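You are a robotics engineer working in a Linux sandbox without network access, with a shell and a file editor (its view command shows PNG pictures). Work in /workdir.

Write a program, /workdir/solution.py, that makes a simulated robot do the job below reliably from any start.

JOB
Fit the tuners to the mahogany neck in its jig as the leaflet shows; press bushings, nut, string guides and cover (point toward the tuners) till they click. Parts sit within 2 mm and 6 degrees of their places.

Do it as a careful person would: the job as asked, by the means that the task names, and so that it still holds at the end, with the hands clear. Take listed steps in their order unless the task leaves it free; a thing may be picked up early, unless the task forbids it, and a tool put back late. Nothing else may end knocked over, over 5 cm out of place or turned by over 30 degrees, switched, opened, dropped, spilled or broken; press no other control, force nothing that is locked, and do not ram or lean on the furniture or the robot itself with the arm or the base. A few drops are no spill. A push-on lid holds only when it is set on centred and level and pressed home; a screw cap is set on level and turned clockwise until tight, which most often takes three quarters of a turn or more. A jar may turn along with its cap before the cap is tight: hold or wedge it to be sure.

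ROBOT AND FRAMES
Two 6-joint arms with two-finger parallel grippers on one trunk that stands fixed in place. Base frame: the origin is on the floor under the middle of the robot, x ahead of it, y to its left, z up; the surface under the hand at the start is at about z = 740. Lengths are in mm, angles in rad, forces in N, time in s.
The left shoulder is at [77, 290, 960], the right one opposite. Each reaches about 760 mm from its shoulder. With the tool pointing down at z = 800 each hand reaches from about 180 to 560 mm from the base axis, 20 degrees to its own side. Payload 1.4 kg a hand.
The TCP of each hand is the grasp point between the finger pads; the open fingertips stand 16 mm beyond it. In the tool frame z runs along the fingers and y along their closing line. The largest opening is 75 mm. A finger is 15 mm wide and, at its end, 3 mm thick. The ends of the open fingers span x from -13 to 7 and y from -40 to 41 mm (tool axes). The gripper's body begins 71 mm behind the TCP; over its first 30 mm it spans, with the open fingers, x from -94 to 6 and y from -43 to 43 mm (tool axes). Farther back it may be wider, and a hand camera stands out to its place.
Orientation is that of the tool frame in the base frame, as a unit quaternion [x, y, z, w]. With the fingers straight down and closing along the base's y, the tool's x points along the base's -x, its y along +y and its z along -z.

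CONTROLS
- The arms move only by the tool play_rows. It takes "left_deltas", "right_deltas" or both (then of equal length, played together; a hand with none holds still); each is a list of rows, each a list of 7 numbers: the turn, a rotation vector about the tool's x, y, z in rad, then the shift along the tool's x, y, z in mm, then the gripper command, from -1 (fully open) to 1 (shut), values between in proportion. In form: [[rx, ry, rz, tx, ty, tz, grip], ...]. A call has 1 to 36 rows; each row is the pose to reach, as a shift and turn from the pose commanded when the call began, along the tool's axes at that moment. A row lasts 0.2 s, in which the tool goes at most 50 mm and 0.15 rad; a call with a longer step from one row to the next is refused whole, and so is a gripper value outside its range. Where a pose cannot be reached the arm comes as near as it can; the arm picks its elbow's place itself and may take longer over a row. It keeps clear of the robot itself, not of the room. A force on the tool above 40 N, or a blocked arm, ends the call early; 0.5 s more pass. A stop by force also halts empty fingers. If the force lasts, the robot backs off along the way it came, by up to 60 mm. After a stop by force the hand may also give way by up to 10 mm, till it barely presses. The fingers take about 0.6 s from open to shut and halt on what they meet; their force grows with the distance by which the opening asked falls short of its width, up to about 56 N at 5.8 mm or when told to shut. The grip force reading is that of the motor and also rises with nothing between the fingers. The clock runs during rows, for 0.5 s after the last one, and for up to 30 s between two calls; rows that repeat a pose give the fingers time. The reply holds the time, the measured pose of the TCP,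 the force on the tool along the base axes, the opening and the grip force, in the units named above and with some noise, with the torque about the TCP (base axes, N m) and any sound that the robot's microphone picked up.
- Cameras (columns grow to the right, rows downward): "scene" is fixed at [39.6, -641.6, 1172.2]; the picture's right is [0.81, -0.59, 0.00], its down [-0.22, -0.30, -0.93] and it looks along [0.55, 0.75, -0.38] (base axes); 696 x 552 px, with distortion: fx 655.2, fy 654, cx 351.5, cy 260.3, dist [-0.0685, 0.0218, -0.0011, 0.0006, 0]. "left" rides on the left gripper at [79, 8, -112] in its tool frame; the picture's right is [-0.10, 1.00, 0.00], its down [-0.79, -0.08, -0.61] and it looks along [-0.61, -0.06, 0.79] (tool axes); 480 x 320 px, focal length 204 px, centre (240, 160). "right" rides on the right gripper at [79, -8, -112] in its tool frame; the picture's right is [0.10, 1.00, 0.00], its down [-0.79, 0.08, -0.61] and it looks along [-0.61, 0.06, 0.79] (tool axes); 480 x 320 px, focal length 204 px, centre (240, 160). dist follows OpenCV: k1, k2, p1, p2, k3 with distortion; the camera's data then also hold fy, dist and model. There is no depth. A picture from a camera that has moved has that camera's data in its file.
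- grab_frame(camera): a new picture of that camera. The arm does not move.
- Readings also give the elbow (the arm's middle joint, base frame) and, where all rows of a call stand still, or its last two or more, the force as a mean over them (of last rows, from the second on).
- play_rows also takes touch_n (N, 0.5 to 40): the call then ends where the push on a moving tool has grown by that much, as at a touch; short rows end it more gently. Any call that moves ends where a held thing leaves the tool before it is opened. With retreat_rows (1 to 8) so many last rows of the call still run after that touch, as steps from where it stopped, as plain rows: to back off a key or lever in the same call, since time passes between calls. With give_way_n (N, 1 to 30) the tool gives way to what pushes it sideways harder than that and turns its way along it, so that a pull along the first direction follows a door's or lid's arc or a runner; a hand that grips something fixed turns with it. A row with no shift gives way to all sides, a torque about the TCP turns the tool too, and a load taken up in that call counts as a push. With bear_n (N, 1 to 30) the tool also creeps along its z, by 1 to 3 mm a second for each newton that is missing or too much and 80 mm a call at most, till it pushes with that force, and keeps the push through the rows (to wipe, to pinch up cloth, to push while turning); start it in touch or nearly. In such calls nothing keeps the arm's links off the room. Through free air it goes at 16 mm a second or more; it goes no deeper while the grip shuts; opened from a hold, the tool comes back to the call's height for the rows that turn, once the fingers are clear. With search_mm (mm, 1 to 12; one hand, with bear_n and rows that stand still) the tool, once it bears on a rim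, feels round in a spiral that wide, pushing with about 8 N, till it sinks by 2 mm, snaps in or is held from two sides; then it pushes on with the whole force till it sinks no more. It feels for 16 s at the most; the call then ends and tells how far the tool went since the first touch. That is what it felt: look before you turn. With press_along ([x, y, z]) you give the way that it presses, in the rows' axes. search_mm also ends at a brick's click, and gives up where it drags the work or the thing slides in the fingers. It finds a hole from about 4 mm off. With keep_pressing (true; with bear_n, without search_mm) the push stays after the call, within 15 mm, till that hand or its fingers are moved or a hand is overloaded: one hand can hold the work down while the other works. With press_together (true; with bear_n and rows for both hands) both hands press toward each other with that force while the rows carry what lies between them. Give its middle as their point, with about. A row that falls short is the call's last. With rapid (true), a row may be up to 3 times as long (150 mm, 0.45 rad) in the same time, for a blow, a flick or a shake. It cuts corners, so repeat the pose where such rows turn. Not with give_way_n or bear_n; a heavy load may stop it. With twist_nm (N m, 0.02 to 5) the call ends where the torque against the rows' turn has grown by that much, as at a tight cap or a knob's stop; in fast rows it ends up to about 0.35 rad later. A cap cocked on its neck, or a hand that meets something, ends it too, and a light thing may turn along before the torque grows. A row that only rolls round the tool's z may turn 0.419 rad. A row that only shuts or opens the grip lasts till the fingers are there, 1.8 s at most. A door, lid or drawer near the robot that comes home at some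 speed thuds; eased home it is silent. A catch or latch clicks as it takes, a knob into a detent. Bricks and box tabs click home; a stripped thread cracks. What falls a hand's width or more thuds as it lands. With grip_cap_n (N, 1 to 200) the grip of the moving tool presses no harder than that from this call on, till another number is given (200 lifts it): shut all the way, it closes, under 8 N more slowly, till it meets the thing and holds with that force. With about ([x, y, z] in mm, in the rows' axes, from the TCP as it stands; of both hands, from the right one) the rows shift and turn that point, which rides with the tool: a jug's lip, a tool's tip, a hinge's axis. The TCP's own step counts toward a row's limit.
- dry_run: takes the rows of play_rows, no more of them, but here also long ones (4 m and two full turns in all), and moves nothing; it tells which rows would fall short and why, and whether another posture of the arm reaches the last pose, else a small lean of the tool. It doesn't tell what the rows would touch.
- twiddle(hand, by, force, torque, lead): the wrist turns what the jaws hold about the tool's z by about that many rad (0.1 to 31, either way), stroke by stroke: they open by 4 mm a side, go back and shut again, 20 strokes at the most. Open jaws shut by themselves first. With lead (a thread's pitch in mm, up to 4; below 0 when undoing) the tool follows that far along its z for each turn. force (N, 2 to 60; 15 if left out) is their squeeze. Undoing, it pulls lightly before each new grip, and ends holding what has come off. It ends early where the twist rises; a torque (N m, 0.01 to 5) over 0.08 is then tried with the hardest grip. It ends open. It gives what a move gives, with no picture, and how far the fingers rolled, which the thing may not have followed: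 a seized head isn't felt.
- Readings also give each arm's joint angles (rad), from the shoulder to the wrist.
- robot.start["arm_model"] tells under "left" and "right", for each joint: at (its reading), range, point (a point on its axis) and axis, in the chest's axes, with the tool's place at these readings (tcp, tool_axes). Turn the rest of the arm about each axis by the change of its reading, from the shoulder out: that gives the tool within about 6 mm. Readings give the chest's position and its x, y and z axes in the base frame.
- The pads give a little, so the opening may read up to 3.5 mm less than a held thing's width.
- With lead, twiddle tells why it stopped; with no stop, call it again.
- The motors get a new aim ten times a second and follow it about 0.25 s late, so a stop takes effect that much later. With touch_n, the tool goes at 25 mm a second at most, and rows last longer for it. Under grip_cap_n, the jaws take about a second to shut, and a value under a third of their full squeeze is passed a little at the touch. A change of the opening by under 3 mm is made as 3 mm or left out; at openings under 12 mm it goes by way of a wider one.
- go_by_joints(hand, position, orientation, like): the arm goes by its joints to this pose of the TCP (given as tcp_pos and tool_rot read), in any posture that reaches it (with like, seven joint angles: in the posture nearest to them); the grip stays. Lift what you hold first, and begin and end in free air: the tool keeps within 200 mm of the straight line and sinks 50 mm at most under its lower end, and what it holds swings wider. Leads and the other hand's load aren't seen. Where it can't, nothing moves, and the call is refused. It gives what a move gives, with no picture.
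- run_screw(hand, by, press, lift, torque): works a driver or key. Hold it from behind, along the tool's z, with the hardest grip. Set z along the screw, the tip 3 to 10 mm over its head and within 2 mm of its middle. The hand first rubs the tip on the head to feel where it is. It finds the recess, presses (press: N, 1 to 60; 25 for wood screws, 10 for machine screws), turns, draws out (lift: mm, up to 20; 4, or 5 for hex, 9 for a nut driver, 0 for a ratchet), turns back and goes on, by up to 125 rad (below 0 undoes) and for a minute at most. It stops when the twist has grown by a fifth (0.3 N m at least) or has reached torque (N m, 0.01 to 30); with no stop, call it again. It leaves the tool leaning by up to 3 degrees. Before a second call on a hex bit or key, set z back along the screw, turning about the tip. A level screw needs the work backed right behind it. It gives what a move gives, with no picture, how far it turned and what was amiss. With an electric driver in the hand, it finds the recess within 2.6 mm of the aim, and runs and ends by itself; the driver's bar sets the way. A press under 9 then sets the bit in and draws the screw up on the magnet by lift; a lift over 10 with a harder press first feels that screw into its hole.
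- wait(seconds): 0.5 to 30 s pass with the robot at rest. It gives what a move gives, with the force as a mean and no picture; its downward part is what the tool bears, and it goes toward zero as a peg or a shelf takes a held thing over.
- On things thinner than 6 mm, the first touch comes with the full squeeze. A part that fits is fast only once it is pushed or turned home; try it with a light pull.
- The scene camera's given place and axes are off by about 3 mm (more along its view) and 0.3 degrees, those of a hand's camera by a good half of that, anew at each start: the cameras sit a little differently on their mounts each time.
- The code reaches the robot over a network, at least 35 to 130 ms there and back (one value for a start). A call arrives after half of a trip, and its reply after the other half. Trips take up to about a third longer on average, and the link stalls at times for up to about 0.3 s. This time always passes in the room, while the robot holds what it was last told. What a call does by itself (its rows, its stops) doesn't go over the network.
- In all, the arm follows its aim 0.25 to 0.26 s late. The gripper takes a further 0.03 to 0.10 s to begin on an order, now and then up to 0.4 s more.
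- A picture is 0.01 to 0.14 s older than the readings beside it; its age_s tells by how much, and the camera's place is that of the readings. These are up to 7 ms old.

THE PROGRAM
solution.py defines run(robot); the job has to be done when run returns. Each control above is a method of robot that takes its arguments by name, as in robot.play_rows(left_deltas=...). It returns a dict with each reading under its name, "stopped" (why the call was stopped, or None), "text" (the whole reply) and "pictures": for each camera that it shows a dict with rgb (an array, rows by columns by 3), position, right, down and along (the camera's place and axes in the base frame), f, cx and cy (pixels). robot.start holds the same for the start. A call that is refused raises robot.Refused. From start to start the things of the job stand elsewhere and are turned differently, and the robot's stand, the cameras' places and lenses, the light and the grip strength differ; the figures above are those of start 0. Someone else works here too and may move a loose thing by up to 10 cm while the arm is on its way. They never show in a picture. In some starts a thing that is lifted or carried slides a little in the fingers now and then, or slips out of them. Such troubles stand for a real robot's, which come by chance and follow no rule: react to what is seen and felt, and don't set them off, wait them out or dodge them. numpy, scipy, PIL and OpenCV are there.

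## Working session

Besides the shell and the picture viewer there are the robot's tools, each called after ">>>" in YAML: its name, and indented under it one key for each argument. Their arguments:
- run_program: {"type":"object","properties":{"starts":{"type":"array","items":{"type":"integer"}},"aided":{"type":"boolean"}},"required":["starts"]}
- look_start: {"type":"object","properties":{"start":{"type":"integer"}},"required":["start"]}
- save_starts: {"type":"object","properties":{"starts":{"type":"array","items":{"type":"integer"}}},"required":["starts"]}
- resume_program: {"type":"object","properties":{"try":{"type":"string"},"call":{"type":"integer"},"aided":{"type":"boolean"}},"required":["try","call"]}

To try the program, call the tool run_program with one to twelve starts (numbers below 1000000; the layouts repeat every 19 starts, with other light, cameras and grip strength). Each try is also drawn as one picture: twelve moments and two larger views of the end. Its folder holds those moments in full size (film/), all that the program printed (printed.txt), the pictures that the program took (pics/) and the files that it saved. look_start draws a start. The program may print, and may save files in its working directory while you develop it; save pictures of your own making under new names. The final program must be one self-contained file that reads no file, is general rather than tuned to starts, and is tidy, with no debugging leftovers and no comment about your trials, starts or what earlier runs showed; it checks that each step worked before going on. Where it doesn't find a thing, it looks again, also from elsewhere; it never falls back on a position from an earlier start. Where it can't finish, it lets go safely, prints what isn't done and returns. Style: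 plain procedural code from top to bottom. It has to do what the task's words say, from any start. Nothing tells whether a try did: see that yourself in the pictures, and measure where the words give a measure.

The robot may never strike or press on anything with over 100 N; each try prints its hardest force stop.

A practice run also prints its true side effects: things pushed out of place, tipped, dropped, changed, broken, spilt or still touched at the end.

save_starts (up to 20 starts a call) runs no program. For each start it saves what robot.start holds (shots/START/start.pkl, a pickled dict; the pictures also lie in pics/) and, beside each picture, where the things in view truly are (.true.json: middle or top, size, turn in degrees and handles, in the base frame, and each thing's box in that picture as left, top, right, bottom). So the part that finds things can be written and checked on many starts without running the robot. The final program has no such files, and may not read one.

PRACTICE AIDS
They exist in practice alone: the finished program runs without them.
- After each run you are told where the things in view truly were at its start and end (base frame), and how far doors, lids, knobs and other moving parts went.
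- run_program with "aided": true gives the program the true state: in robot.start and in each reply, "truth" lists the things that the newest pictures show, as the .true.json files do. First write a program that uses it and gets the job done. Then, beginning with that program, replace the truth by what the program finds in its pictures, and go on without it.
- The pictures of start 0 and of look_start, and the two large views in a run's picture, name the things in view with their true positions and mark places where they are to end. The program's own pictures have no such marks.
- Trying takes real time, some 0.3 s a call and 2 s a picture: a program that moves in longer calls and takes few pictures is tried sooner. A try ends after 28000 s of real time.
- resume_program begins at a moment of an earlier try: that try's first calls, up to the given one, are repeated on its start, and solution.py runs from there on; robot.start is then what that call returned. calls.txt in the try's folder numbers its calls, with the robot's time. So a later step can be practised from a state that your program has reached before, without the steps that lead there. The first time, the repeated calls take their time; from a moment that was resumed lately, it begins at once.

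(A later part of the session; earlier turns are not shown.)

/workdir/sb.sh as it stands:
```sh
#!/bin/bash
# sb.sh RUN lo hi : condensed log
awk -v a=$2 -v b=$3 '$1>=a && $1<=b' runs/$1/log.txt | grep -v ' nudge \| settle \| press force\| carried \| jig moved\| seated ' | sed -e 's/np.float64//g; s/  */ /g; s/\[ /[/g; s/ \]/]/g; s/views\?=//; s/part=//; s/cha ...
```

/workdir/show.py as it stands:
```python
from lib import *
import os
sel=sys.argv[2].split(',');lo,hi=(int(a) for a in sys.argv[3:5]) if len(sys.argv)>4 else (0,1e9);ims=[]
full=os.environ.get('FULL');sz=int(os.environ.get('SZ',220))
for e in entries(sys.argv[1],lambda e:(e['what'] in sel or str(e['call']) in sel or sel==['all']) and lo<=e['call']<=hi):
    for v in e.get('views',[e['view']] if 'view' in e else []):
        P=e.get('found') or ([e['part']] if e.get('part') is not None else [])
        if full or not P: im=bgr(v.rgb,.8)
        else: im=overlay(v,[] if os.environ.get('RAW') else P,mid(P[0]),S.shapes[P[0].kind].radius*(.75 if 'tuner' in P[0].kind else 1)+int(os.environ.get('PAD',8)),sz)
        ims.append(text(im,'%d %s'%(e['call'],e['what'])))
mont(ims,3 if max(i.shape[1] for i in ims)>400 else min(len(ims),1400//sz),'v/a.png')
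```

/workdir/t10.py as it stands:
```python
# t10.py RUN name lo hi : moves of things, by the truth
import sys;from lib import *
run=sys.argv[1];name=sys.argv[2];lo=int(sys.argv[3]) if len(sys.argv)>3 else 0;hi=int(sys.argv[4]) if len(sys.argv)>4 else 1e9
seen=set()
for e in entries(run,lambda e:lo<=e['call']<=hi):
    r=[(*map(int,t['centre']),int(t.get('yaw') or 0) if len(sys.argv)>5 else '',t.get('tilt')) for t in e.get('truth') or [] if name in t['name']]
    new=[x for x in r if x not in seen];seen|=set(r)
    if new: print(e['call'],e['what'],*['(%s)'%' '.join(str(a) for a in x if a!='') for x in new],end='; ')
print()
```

View /workdir/v/a.png

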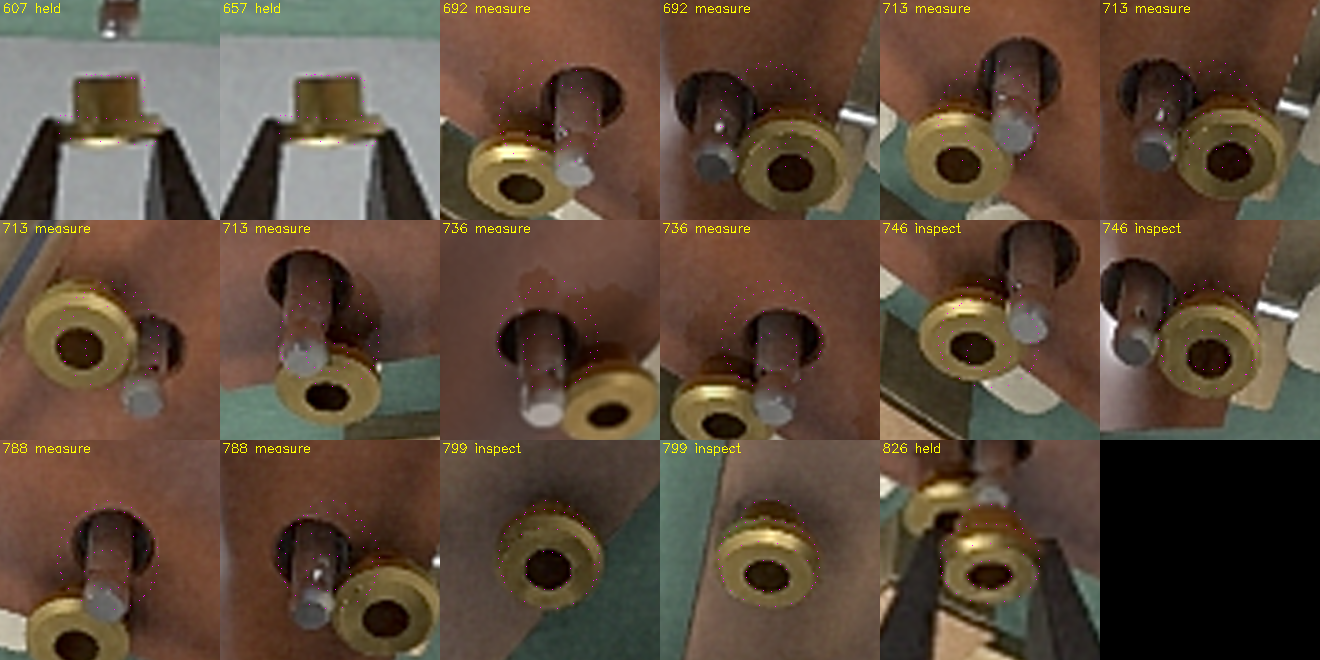

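```bash
cd /workdir && grep ' held ' runs/059_start3/log.txt | awk '$1==607||$1==657' | sed 's/.*slid=/slid=/'; ./sb.sh 059_start3 1303 1500 | grep -v ' tap \| sink'; python t10.py 059_start3 bushing 1303 1500;  python t10.py 059_start3 bushing 826 1000 | tr ';' '\n' | grep -v '(45. -5\|(46[0-3] -5' | tr '\n' ';' | cut -c1-600; python show.py 059_start3 before,inspect 1303 1440
```

```text
slid=False other=(np.float64(0.36), np.float64(0.39))
slid=False other=(np.float64(0.44), np.float64(0.47))
1308 >> dry_run left hand would fall short: row 2, 3, 4, 5 (row 2: the arm would meet the robot's body; short by 15.0 mm and 0.541 rad; another postur
1313 inspect m154/0,m313/94 <bushing [-178.6 287.6 750.7] t173 c0.80 e0.40> found=<bushing [-178.5 286.2 749.1] t180 c0.86 e0.34>
1315 plan left width=9.10 direct=False cost=12.11
1321 before m102/0 <bushing [-179. 287.4 749.1] t180 c0.86 e0.33> ch=[-0.1 0.1 0. -0.6 1.2 0.]
1325 shut miss=[-0.8 -0.4 -0.4 1. -0.5 0.2] width=12.70
1325 lost width=12.70 at=[-180.2 280.7 760.8]
1325 setback the bushing isn't in the fingers as it should be
1357 recount m314/73,m298/168,m321/247,m361/158 found=
1367 measure m37/12,m332/126 <bushing [19.4 41.1 777.] t9 c-0.47 e0.18> off=[-4. -7.8 -0.8 1.9 -0.4 -1.5]
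1374 >> dry_run left hand would fall short: row 4, 5 (row 4: the arm would meet the robot's body; short by 5.0 mm and 0.14 rad; another posture of the
1379 inspect m160/0,m345/104 <bushing [-178.5 286.2 749.1] t180 c0.86 e0.34> found=<bushing [-178.3 285.6 749.2] t180 c0.85 e0.36>
1381 plan left width=9.10 direct=False cost=12.20
1383 >> play_rows left hand out of reach, approached as far as the arm can: row 3 (row 3: the arm would meet the robot's body; short by 2.0 mm and 0.0
1387 before m99/0 <bushing [-177.8 287.4 749.2] t180 c0.85 e0.35> ch=[0. -0.1 0. 0.5 1.8 0.]
1397 shut miss=[-0.3 0.2 -0.2 0.9 0.7 0.2] width=7.80
1405 held m90/0 <bushing [-174.3 41.9 760.2] t105 c-0.27 e0.08> ch=[-0. 0. -0. 0. 0. -0.1]
1409 aside off=[-0.9 1.1 0.1 -0.3 -0.8 5.7] <bushing [-174.1 41. 748.9] t105 c0.00 e0.00>
1421 inspect m79/6,m231/22 <bushing [-174.4 40.2 754.6] t104 c0.00 e1.00> found=<bushing [-179.6 31.7 749.1] t180 c0.95 e0.40>
1423 plan left width=9.10 direct=False cost=13.77
1429 before m103/25 <bushing [-179.7 31.4 749.1] t180 c0.88 e0.38> ch=[-0.1 0.1 0. -0.1 -0.2 0.]
1435 shut miss=[-0.1 -0.5 0.1 0.2 -0.9 -1.1] width=12.70
1435 lost width=12.70 at=[-177.1 35.1 760.1]
1435 setback the bushing isn't in the fingers as it should be
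1467 recount m192/25,m346/62,m200/74,m198/74 found=
1477 measure m41/11,m332/132 <bushing [18.8 42.5 778.2] t7 c-0.51 e0.18> off=[5.3 4. 0.2 1.5 1.1 -0.3]
1483 >> dry_run left hand would fall short: row 2, 3, 4, 5 (row 2: the arm would meet the robot's body; short by 7.0 mm and 0.262 rad; another posture
1490 inspect m67/2,m181/0 <bushing [-179.6 31.7 749.1] t180 c0.95 e0.40> found=<bushing [-178.9 31.4 749.5] t180 c0.91 e0.43>
1492 plan right width=9.10 direct=False cost=12.28
1498 before m123/42 <bushing [-179.5 31.3 749.5] t180 c0.83 e0.46> ch=[-0. -0. -0.1 -0.6 -0.1 0.]
1313 inspect (458 -56 783 0) (264 269 744 180) (416 -55 783 0) (417 -16 783 0) (474 -55 790 63) (459 -16 783 0); 1325 shut (264 269 745 179); 1397 shut (267 265 745 175); 1405 held (267 24 753 106); 1409 aside (267 23 748 105); 1421 inspect (263 14 744 180); 1435 shut (263 14 745 179); 
 838 sink (468 -56 789 2); 853 sink (469 -56 789 1); 903 tap (456 -60 801 3) (470 -57 788 0); 905 held (457 -60 807 3); 976 tap (458 -61 801 3) (471 -56 788 0); 991 held (291 -127 757 3); 994 aside (290 -128 745 3); ;
```

View /workdir/v/a.png

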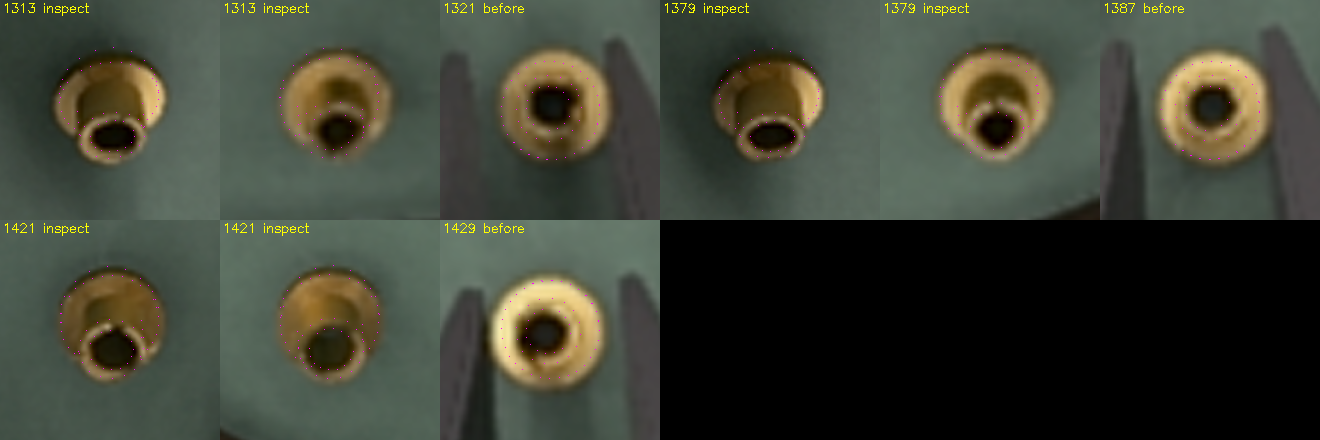

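```bash
cd /workdir && grep -h 'setback\|checkpoint' runs/059_start9/log.txt | cut -c1-52 | sed 's/checkpoint name=/CK /; s/setback trouble=//' | tail -32 | tr '\n' ';'; echo; ./sb.sh 059_start9 860 1130 | grep -v 'pressplan\|touch' | head -60; python t10.py 059_start9 bushing 860 1500 | cut -c1-1500
```

```text
621 CK bushing 1;693 CK bushing 2;782 CK bushing 3;856 the bushing doesn't sit in its p;962 CK bushing 4;1001 the bushing isn't in the finger;1055 the bushing isn't where it was;1208 CK bushing 5;1296 no loose bushing is in sight;1426 the bushing isn't where it was;1564 no loose bushing is in sight;1675 no loose bushing is in sight;1983 the bushing won't go into its p;2092 CK bushing 6;2132 the nut has slid in the fingers;2139 the nut has slid in the fingers;2262 the left hand didn't get to its;2311 CK the nut;2334 the cover isn't in the fingers ;2484 CK the cover;2510 the guide isn't in the fingers ;2564 the guide isn't where it was;2641 the guide has slid in the finge;2734 CK string guide 1;2744 the guide isn't where it was;2792 the guide isn't where it was;2844 no arm gets at the guide;2875 the guide isn't where it was;2924 the guide isn't where it was;2998 the guide isn't in the fingers ;3220 CK string guide 2;3241 CK the last check of the neck;
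870 plan right width=14.10 direct=True cost=2.38
874 before m250/53 <bushing [-20. 2. 783.4] t6 c0.34 e0.29> ch=[-0. 0. -0. 0. -0.2 -0.]
880 shut miss=[0.4 0.4 0.3 -0.4 -0.1 -0.3] width=14.00
886 held m198/0 <bushing [-179. -0.6 752.3] t6 c0.55 e0.46> ch=[-0.1 0.3 -0. -0.1 0.2 -0.1]
889 aside off=[0. 0.4 0.1 -0. -0.7 1.2] <bushing [-177.5 -0.3 740.4] t5 c0.00 e0.00>
901 inspect m148/11,m119/9 <bushing [-177.5 -1. 741.6] t5 c0.00 e1.00> found=<bushing [-178.1 -0.6 740.7] t0 c0.86 e0.42>
903 plan right width=14.10 direct=True cost=1.70
909 before m123/0 <bushing [-177.9 -1.1 740.7] t0 c0.84 e0.51> ch=[0. -0.1 -0. 0.2 -0.6 -0.]
917 shut miss=[-0.7 0.3 -0.2 -0.2 -0.9 -0.2] width=14.00
924 held m284/82 <bushing [-19.9 2.2 803.6] t1 c0.70 e0.51> ch=[-0. -0. 0. -0. 0. -0.2]
928 tap aim=[0. 0. 0.] over=[0.1 -0.3 19.1] off=[0.3 -0.5 16.3]
929 sink z=12.11
942 measure m224/84,m300/107 <bushing [-20.9 2.8 781.] t4 c0.51 e0.35> off=[1.9 3.6 -0.9 -0.4 0.3 2.6]
959 >> play_rows heard: snap
962 checkpoint name=bushing 4
974 inspect m194/48,m112/26 <bushing [-124.5 263.5 749.3] t0 c0.54 e0.52> found=<bushing [-124.4 263. 749.5] t0 c0.85 e0.51>
976 plan left width=14.10 direct=True cost=3.41
982 before m98/1 <bushing [-124.4 262.9 749.5] t0 c0.48 e0.60> ch=[-0.1 0. 0. -0.1 -0. 0.]
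1001 shut miss=[-0.1 0.4 -0.3 -0.5 -0.3 0.7] width=8.40
1001 lost width=8.40 at=[-125.2 268.9 768.9]
1001 setback the bushing isn't in the fingers as it should be
1033 recount m174/63,m206/146,m322/242,m257/170 found=
1044 measure m62/18,m168/90 <bushing [22.6 43.2 778.] t6 c-0.69 e0.20> off=[1.5 6.1 0.3 1.5 0.6 -0.5]
1055 inspect m134/62,m83/3 <bushing [-136. 294.6 750.2] t6 c0.66 e0.55> found=<guide [-122.1 290.4 754.6] t73 c0.50 e0.26>
1055 setback the bushing isn't where it was
1086 recount m189/71,m216/154,m329/258,m247/160 found=
1097 measure m66/19,m170/92 <bushing [22.6 41.6 778.9] t2 c-0.68 e0.19> off=[0.8 1.7 0.2 1.5 -1. 0.3]
1108 inspect m115/45,m68/10 <bushing [-124.4 263. 749.5] t0 c0.85 e0.51> found=<bushing [-121.6 260.8 752.9] t63 c0.85 e0.38>
1110 plan left width=14.10 direct=False cost=7.16
1115 before m94/30 <bushing [-122.4 260. 752.9] t63 c0.91 e0.45> ch=[0. -0. 0.2 -0.8 -0.8 -0.]
1123 shut miss=[-0.1 0.2 -0.4 1.5 0.1 0.5] width=14.00
867 jig (418 195 753 0) (406 226 754 6) (521 -66 787 5) (563 -105 783 0) (563 -65 783 0) (521 -105 783 0); 880 shut (522 -66 787 3) (564 -105 783 0) (564 -65 783 0) (522 -105 783 0); 886 held (364 -68 756 11); 889 aside (365 -69 745 11); 901 inspect (364 -69 744 0); 917 shut (364 -69 745 0); 924 held (522 -66 808 0); 928 tap (522 -66 799 1); 929 sink (522 -66 795 1); 942 measure (522 -66 784 0); 962 checkpoint (522 -65 783 0); 1001 shut (417 192 755 64) (410 226 754 6); 1013 jig (417 192 755 63); 1123 shut (419 192 755 63); 1131 held (368 139 757 63); 1135 aside (368 136 746 63); 1147 inspect (367 137 746 63); 1164 shut (367 136 746 63); 1171 held (560 -24 806 3); 1176 tap (563 -25 799 2); 1177 sink (563 -25 796 2); 1193 measure (563 -25 784 0); 1208 checkpoint (564 -25 783 0); 
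```

```bash
cd /workdir && ./sb.sh 059_start9 800 858; awk '$1>=982 && $1<=1001' runs/059_start9/log.txt | grep settle | cut -c1-70 | tr '\n' ';' | sed 's/settle miss=//g; s/across=//g; s/ swing=[-0-9.]*//g; s/  */ /g'; echo; ./sb.sh 059_start9 1209 1700 170| grep -v 'measure\|tap\|sink' | head -24;  python show.py 059_start9 inspect,measure 820 1060
```

```text
802 before m170/21 <bushing [-133. 184.4 749.3] t0 c0.69 e0.37> ch=[-0.1 -0. 0. 0.3 0.7 0.]
811 shut miss=[-0.4 0.8 0.1 0.2 -0.1 0.4] width=13.30
819 held m282/103 <bushing [-21.5 2.1 803.3] t0 c0.83 e0.44> ch=[0. -0. 0. -0. 0.1 0.]
821 tap aim=[0.2 0.2 0.] over=[-0.3 -0.3 19.7] off=[0.1 -0.3 14.5]
822 sink z=11.08
835 measure m229/93,m279/111 <bushing [-20. 1.7 783.7] t8 c0.45 e0.36> off=[-6.7 -3.7 -0.2 0.4 -1.1 5.3]
856 measure m222/87,m300/108,m117/50,m215/53 <bushing [-20. 2.2 783.4] t6 c0.43 e0.32> off=[-4.4 -3.7 -1.1 0.4 -0.6 5.]
856 setback the bushing doesn't sit in its place
982 [-0.5 0.9 -7.7] 1.50 q3=2.05;983 [ 2.8 -1.7 1.9] 1.50 q3=2.05;984 [ 1.8 -0.4 1.9] 1.50 q3=2.05;985 [-0.5 0.2 1. ] 1.50 q3=2.05;985 [-0.5 0.2 -5. ] 1.30 q3=2.05;986 [-2.5 -0.4 -2.8] 1.30 q3=2.06;987 [ 1.1 -0.6 0.7] 1.30 q3=2.08;987 [ 1.1 -0.6 0.7] 1.30 q3=2.08;987 [ 1.1 -0.6 -3.3] 1.70 q3=2.08;988 [ 1.2 0.5 -1.7] 1.70 q3=2.08;989 [ 1.6 1. -1.2] 1.70 q3=2.08;990 [ 1.1 0.9 -1.1] 1.70 q3=2.08;990 [1.1 0.9 2.9] 1.30 q3=2.08;991 [ 0.9 0.6 -0.2] 1.30 q3=2.06;991 [ 0.9 0.6 -0.2] 1.30 q3=2.06;991 [ 0.9 0.6 -4.2] 1.70 q3=2.06;992 [ 0.8 0.3 -1.5] 1.70 q3=2.06;993 [ 0.5 0.3 -1.3] 1.70 q3=2.05;994 [ 0.3 0.4 -1.1] 1.70 q3=2.05;994 [0.3 0.4 2.9] 1.30 q3=2.05;995 [-1.9 -0.4 -0.4] 1.30 q3=2.03;996 [-2.3 -0.7 -0. ] 1.30 q3=2.03;997 [-0.5 -1.1 0.2] 1.30 q3=2.02;997 [-0.5 -1.1 -3.8] 1.70 q3=2.02;998 [-1. -0.9 -1.6] 1.70 q3=2.04;999 [-1. -0.7 -1.3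] 1.70 q3=2.04;1000 [-0.7 -0.6 -0.7] 1.70 q3=2.05;
1296 recount m156/95,m249/97,m164/56,m106/17,m32/0,m9/0,m199/46,m128/79,m0/0,m0/0,m84/84,m153/105,m281/206,m202/117,m168/94,m134/117,m142/142 found=<cover [-99. 348.8 747
1296 setback no loose bushing is in sight
1403 recount m231/103,m176/38,m141/60,m107/16,m47/0,m72/20,m69/69,m113/21,m219/81,m65/48,m61/61,m101/101,m155/119,m106/67,m175/104,m179/69,m118/56,m171/109,m278/213 found
1426 inspect m147/60,m84/4 <bushing [-134.3 295.7 751.8] t13 c0.47 e0.38> found=<guide [-123.3 290. 754.7] t73 c0.50 e0.24>
1426 setback the bushing isn't where it was
1457 recount m200/69,m206/144,m328/257,m245/155 found=
1554 recount m22/2,m10/10,m51/51,m218/185,m148/95,m215/114,m224/97,m120/78,m206/164,m164/75,m186/75,m96/11,m77/0,m34/0,m31/0,m35/17,m182/24,m147/60,m207/107 found=<cover 
1564 setback no loose bushing is in sight
1665 recount m0/0,m0/0,m155/155,m235/177,m225/149,m166/70,m86/72,m140/127,m114/32,m195/76,m115/8,m62/0,m25/0,m31/0,m9/0,m208/39,m147/40,m156/97 found=<cover [-99.4 348.7 
1675 setback no loose bushing is in sight
```

View /workdir/v/a.png

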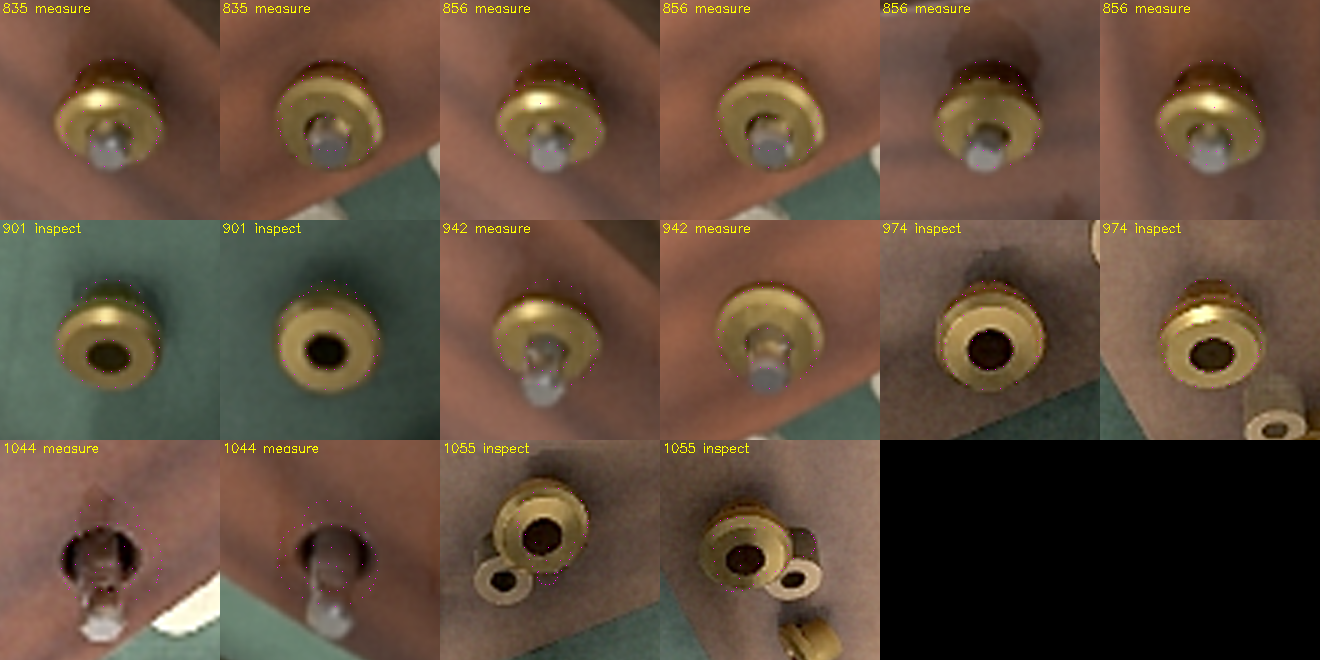

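```bash
cd /workdir && sed -n '114,126p;163,232p' src/d_parts.py; cat src/f_survey.py
```

```text
def tuner_shape(side):
    """Origin under the post, x toward the button; the shaft and most of the housing lie to this side."""
    offset = 7.6 * side
    solids = [solid(STEEL, rounded(9.85, 11.7, 3.7), [(1, 0), (1, 10.15)], pose(position=1.8 * side * Y)),
              turned_solid(STEEL, [(4.0, 10.15), (4.0, 15)]), turned_solid(STEEL, [(2.85, 15), (2.85, 36.9)]),
              turned_solid(STEEL, [(1.35, 9.85), (1.35, 26.5)], pose(turn(Y * np.pi / 2), (0, offset, 6.1))),
              solid(IVORY, rounded(6.85, 8.9, 4.7), [(1, 4.45), (1, 7.75)], pose(position=(33.1, offset, 0)))]
    fallen = [X, Y, -Y, (0.97, 0, -0.25), (0, 0.97, -0.25), (0.05, -0.93, -0.36), (-0.3, 0.9, -0.31), (-0.62, 0, -0.79)]
    leaning = tipped((18, 36), range(0, 360, 45)) + tipped((56, 80, 118), range(0, 360, 60))
    return shape(solids, {IVORY: (33.1, offset, 6), STEEL: (0, 1.8 * side, 8)}, 2.0, weight=(2, 1.5 * side, 8), spins=1, lever=20, needed=3, scatter=6,
                 rests=[(Z, 28), (side * Y, 12)], attitudes=attitudes([Z, *np.multiply(fallen, [1, side, 1])], leaning, range(0, 360, 8)))


def ground_blocks():
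    """What parts may rest on, as (outline of the top, backdrop of top and sides), from low to high."""
    blocks = [(np.array(rectangle(x, 100, 250, 900, TABLE)), TABLE, "any", "any") for x in (TABLE_FRONT - 248, 465)]
    for name, top, side in (("strip", "wood", "dim"), ("board", "wood", "dim"), ("jig", "jig", "dim"),
                            ("nest", "nest", "nest"), ("cork", "dim", "dim")):
        body, *slab = SLABS[name]
        frame = S.body[body]
        blocks.append((apply(frame, np.array(rectangle(*slab))), 754 if slab[-1] > 754 else TABLE, top, side))
        if name == "strip":
            blocks += [(apply(frame, circle(*peg, 8)), 749, "jig", "dim") for peg in PEGS]
    head = [(k * x, y, HEAD_TOP) for k in (1, -1) for x, y in HEAD_SIDE] + [(k * 22, NUT_EDGE, HEAD_TOP) for k in (1, -1)]
    shank = [(k * neck_half_width(y), y, FINGERBOARD_TOP) for k in (1, -1) for y in (NUT_EDGE, NECK_END)]
    if S.cradle is not None:
        blocks += [(apply(S.cradle, np.array(rectangle(*slab))), TABLE, top, "dim") for *slab, top in CRADLE]
    if S.neck_known:
        neck = S.body["neck"]
        tops = ((head, "mahogany"), (rectangle(0, 103.5, 21.5, 2.6, 20.5), "dim"), (rectangle(0, 98.7, 21.5, 2.2, 23.2), "dim"),
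                (shank, "any"), (rectangle(0, 121, 21.5, 15, FINGERBOARD_TOP), "dim"))
        blocks += [(apply(neck, np.array(outline)), neck[2, 3] + 13 * (name == "dim"), name, "dim" if name == "dim" else "any") for outline, name in tops]
    return blocks


def map_ground():
    S.ground = np.full(MAP_SIZE, TABLE, np.float32)
    for outline, _, _, _ in ground_blocks():
        fill(S.ground, (outline[:, :2] - MAP_CORNER)[:, ::-1], float(outline[:, 2].mean()))
    S.footing = cv2.erode(S.ground, np.ones((3, 3)))


def ground_at(points, ground=None):
    cells = np.clip((points[..., :2] - MAP_CORNER + 0.5).astype(int), 0, np.subtract(MAP_SIZE, 1))
    return (S.ground if ground is None else ground)[cells[..., 0], cells[..., 1]]


def evidence(view):
    """For each material, a map of how well each pixel speaks for it rather than for the bare bench."""
    if getattr(view, "maps", None) is not None:
        return view.maps
    labels = np.zeros(PICTURE, np.uint8)
    for outline, foot, top, side in ground_blocks():
        for points, name in ((np.vstack([outline, outline * [1, 1, 0] + foot * Z]), side), (outline, top)):
            fill(labels, silhouette(view.camera, points), list(BACKDROP).index(name))
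    table = np.array(list(BACKDROP.values()), np.float32)[labels]
    mean = cv2.GaussianBlur(table[..., :3], (0, 0), 1.1)
    variance = cv2.GaussianBlur(table[..., :3] ** 2 + table[..., 3:] ** 2, (0, 0), 1.1) - mean**2
    tone, rgb = cv2.GaussianBlur(view.tone, (0, 0), 0.6), cv2.GaussianBlur(view.rgb, (0, 0), 0.6)
    grain = (2.2 / (rgb[..., [0, 2, 1]] + 2)) ** 2
    away = tone - mean
    away[..., 2] = np.where(away[..., 2] < 0, away[..., 2] / 4, away[..., 2])
    strange = np.clip((np.sqrt(np.sum(away**2 / (variance + grain), -1)) - 1.8) / 1.8, 0, 1)
    red, blue, light = np.moveaxis(tone, -1, 0)

    def within(value, low, high, margin):
        return np.clip(np.minimum(value - low, high - value) / margin + 1, 0, 1)

    glare = within(rgb[..., 1], 238, 999, 20)
    ivory = within(red, 0.24, 0.35, 0.08) * within(blue, -0.06, 0.13, 0.07) * (0.6 + 0.4 * within(light, 0.2, 9, 0.5))
    brass = within(blue, -9, -0.3, 0.17) * within(red, 0.1, 0.8, 0.2)
    steel = within(red, 0.17, 0.33, 0.1) * within(blue, 0.11, 0.3, 0.1)
    ivory, brass, steel = np.maximum(ivory, glare * (blue > -0.05)), np.maximum(brass, glare * 0.8), np.maximum(steel, glare * (blue > 0.05))
    dark = within(light, -9, -0.9, 0.6)
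    view.maps = np.array([strange * (1.7 * ivory + 0.3) - 1, strange * (1.7 * brass + 0.3) - 1, 1.2 * dark - 0.4,
                          strange * (0.8 * steel + 0.8) - 0.6, strange * (0.6 - 0.4 * ivory * (light > 0.2)) - 0.12,
                          strange * (0.7 * ivory + 0.6) - 0.3], np.float32)
    view.maps[:, (labels == list(BACKDROP).index("any")) | (view.mask > 0)] = 0
    view.slopes = np.dstack([cv2.Sobel(np.sqrt(view.rgb + 2), cv2.CV_32F, *order, scale=1 / 8) for order in ((1, 0), (0, 1))])
    return view.maps


def choose(weights, count):


# ---------------------------------------------------------------- getting to know the bench

def view_of(hand, target, distance, **options):
    tool, cost = viewpoint(hand, np.array(target, float), distance, **options)
    if np.isinf(cost):
        raise Setback(f"the {hand} camera can't get there")
    travel(hand, tool, np.inf)
    return look(hand)


def nest_sides_found(view):
    """How many of the nest's sides lie in the picture just where they should."""
    marks = outline_marks("jig", "nest", rectangle(*SLABS["nest"][1:]), 4)
    error, found = match_marks(view, view.camera, marks[:, :3], marks[:, 3:6], marks, np.full(len(marks), 3.0))
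    return sum(np.mean((found & (abs(error) < 1))[marks[:, 3:6] @ way > 0.9]) > 0.35 for way in (X, Y, -X, -Y))


def find_nest(hand, first):
    """Looks for the nest, centres the camera on it and ties the arm to the bench."""
    for guess in ((0, 0), (0, 0), (-100, -100), (-100, 100), (100, 100), (100, -100)):
        target = np.r_[guess, 762.0]
        for _ in range(4):
            travel(hand, viewpoint(hand, target, 290, steepness=15 * DEG)[0], np.inf)
            view = snap(hand)
            middle = nest_in(view)
            if middle is None or length(middle[:2] - target[:2]) < 35:
                break
            target[:2] = middle[:2]
        if middle is None:
            continue
        if first:
            S.origin = S.origin + middle
            view.camera = shifted(view.camera, -middle)
        saved = S.state.copy(), S.spread.copy(), dict(S.body)
        if nest_sides_found(anchor(view)) == 4:
            return view
        S.state, S.spread, S.body = saved
    raise Setback("the nest wasn't found")


def measure_fingers(hand):
    """Sees the fingers against the bench at three openings."""
    shots = []
    for width in (75, 45, 20):
        set_fingers(hand, width)
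        shots.append((snap(hand), S.arm[hand].width))
    fit_fingers(hand, shots)


SURVEY = {"right": [(0, -110), (-130, -150), (-130, -270), (0, -260), (130, -270), (130, -140), (120, 20), (-130, -30)],
          "left": [(130, 130), (130, 300), (110, 460), (0, 480), (-130, 450), (-130, 330), (-130, 210), (-130, 90)]}
BENCH_AREAS = (((TABLE_FRONT, 80), (-90, 540)), ((TABLE_FRONT, 210), (-350, -90)))


def neck_pattern():
    """Points on and round the neck, and how each counts for mahogany, for rosewood and for a bright spot."""
    rows = [(x, y, HEAD_TOP, 0, 0, -3) for x, y in POSTS]
    rows += [(0, y, FINGERBOARD_TOP, 0, 0, 3) for y in (187.5, 245.3, 297, 343, 452.5, 481.3, 506.5)]
    for side in (1, -1):
        for gap, sign in ((-12, 0.5), (-4, 1), (4, -0.7), (12, -0.4)):
            rows += [(side * (x + gap), y, HEAD_TOP, sign, 0, 0) for x, y in HEAD_SIDE[1:]]
            rows += [(side * 12, -68 - gap, HEAD_TOP, sign, 0, 0)]
            rows += [(side * (neck_half_width(y) + gap), y, FINGERBOARD_TOP, 0, sign, 0) for y in np.linspace(115, 535, 12)]
            rows += [(side * 12, y, FINGERBOARD_TOP, 0, sign, 0) for y in (NUT_EDGE - gap, NECK_END + gap)]
    return np.array(rows)


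def neck_signs(view):
    """Where a picture shows mahogany, rosewood and bright spots, with a blank margin round it."""
    tone = cv2.GaussianBlur(view.tone, (0, 0), 1.2)
    woods = [np.exp(-np.sum(((tone - mean) / [0.08, 0.06, 0.8]) ** 2, -1) / 2) - 0.25 for mean in ((0.65, 0, -0.2), (0.34, 0.12, -0.45))]
    spots = np.clip(3 * (tone[..., 2] - cv2.GaussianBlur(tone[..., 2], (0, 0), 6)), -1, 1)
    return np.pad(np.dstack([*woods, spots]) * (view.mask == 0)[..., None], ((20, 20), (20, 20), (0, 0))).astype(np.float32)


def find_neck(views, centre, shifts, turns):
    """Finds the neck, whose middle is within so much of a centre: many guesses are improved, and ever fewer kept."""
    pattern, signs, chance = neck_pattern(), [neck_signs(view) for view in views], np.random.default_rng(S.setbacks)
    limits = np.r_[turns, shifts]
    guesses = (np.c_[chance.triangular(-1, 0, 1, (16000, 3)), chance.uniform(-1, 1, (16000, 3))] * limits)[:, None]
    for blur, kept in zip((9, 8, 7, 6, 5, 4, 4, 3, 3, 2, 2, 2, 1.5, 1.5, 1, 1), np.geomspace(300, 2, 16).astype(int)):
        frames = pose(turn(guesses.reshape(-1, 6)[:, :3]), centre + guesses.reshape(-1, 6)[:, 3:]) @ pose(position=-NECK_BALANCE * Y)
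        places, score = apply(frames, pattern[:, :3]).astype(np.float32), 0
        for view, sign in zip(views, signs):
            pixels, depth = project(view.camera, places)
            score = score + np.einsum("nij,ij,ni->n", sample(cv2.GaussianBlur(sign, (0, 0), blur), pixels + 20), pattern[:, 3:], depth > 20)
        scores = score.reshape(len(guesses), -1)
        best = guesses[np.arange(len(guesses)), scores.argmax(1)][np.argsort(-scores.max(1))[:kept]]
        steps = chance.normal(size=(kept, 4000 // kept, 6)) * blur * [0.002, 0.03, 0.003, 0.7, 2, 1]
        steps *= chance.uniform(0, 1, steps.shape) ** 2 * (np.arange(4000 // kept) > 0)[:, None]
        guesses = np.clip(best[:, None] + 2 * steps, -limits, limits)
    expect_body("neck", frames[score.argmax()], np.minimum([0.005, 0.03, 0.006, 1.5, 1.5, 1.5], limits), NECK_BALANCE * Y)


def survey():
    """Ties both arms to the bench, and finds the neck and the loose parts."""
    S.parts, S.cradle, S.neck_known, views = [], None, False, []
    forget()
    expect_bench()
    for hand in ("right", "left"):
        views.append(find_nest(hand, hand == "right"))
        measure_fingers(hand)
        views += [view_of(hand, (x, y, 750), 210) for x, y in SURVEY[hand]]
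    views = [view for view in views if view.matches > 40]
    find_neck(views, (135, 250, 764), (60, 60, 1), (0.002, 0.005, 0.1))
    S.cradle, S.neck_known, S.marks = S.body["neck"], True, np.vstack([bench_marks(), neck_marks()])
    map_ground()
    for area in BENCH_AREAS:
        S.parts += find_parts(views, area, S.parts)
    note("survey", views=views, found=S.parts)


def overview(targets, distance, widest=9.0):
    """Pictures of these places on the bench, each by the hand that gets there most easily."""
    costs = [{hand: viewpoint(hand, np.r_[target, 750.0], distance)[1] + 0.004 * length(target + S.origin[:2] - [200, 300 * SIDE[hand]])
              for hand in HANDS} for target in targets]
    views = []
    for hand in sorted(HANDS, key=lambda each: each != S.active):
        for target, cost in zip(targets, costs):
            tool = viewpoint(hand, np.r_[target, 750.0], distance)[0]
            if hand == min(cost, key=cost.get) and cost[hand] < np.inf and can_reach(hand, [tool]):
                travel(hand, tool, np.inf)
                views.append(look(hand, widest))
    return views


def recount(views, area):
    """Strikes off the loose parts that have left an area, and adds those that are new in it."""
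    map_ground()
    for part in [part for part in S.parts if not part.fitted and not part.lodged]:
        showing = views_on(views, middle_of(part))
        if showing and all(low < at < high for at, (low, high) in zip(middle_of(part), area)):
            seen = refit(part.kind, showing, part.frame, np.diag([0.01, 0.01, 0.02, 1, 1, 0.1]))
            if seen.colour < 0.1:
                S.parts.remove(part)
    found = find_parts(views, area, S.parts)
    S.parts += found
    note("recount", views=views, found=found)


def loose_parts(kind):
    return [part for part in S.parts if part.kind == kind and not part.fitted]


def take_stock(kind):
    """Looks round the place where a part went missing; if none of this kind is at hand, at those like it, and then all over."""
    if S.missed_at is not None:
        x, y = np.clip(S.missed_at[:2], [-90, -280], [110, 480])
        S.missed_at = None
        corners = [(x + i * 55, y + j * 55) for i, j in ((-1, -1), (1, -1), (1, 1), (-1, 1))]
        recount(overview(np.array(corners), 210), ((max(x - 140, TABLE_FRONT), min(x + 140, 215)), (max(y - 140, -400), min(y + 140, 620))))
    while kind and not loose_parts(kind):
        alike = [part for part in S.parts if S.shapes[part.kind].colour == S.shapes[kind].colour
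                 and not (part.fitted or part.lodged or part.inspected)]
        if not alike:
            break
        look_closer(min(alike, key=lambda part: part.edges))
    if kind and not loose_parts(kind):
        S.searches += 1
        targets = np.array(SURVEY["right"] + SURVEY["left"] + [(0, 0), (0, 160), (0, 320)]) + 45 * np.sin(S.searches * np.array([2.1, 1.3]))
        views = overview(targets, 190)
        S.parts = [part for part in S.parts if part.fitted or part.lodged]
        recount(views, ((TABLE_FRONT, 215), (-400, 620)))
```

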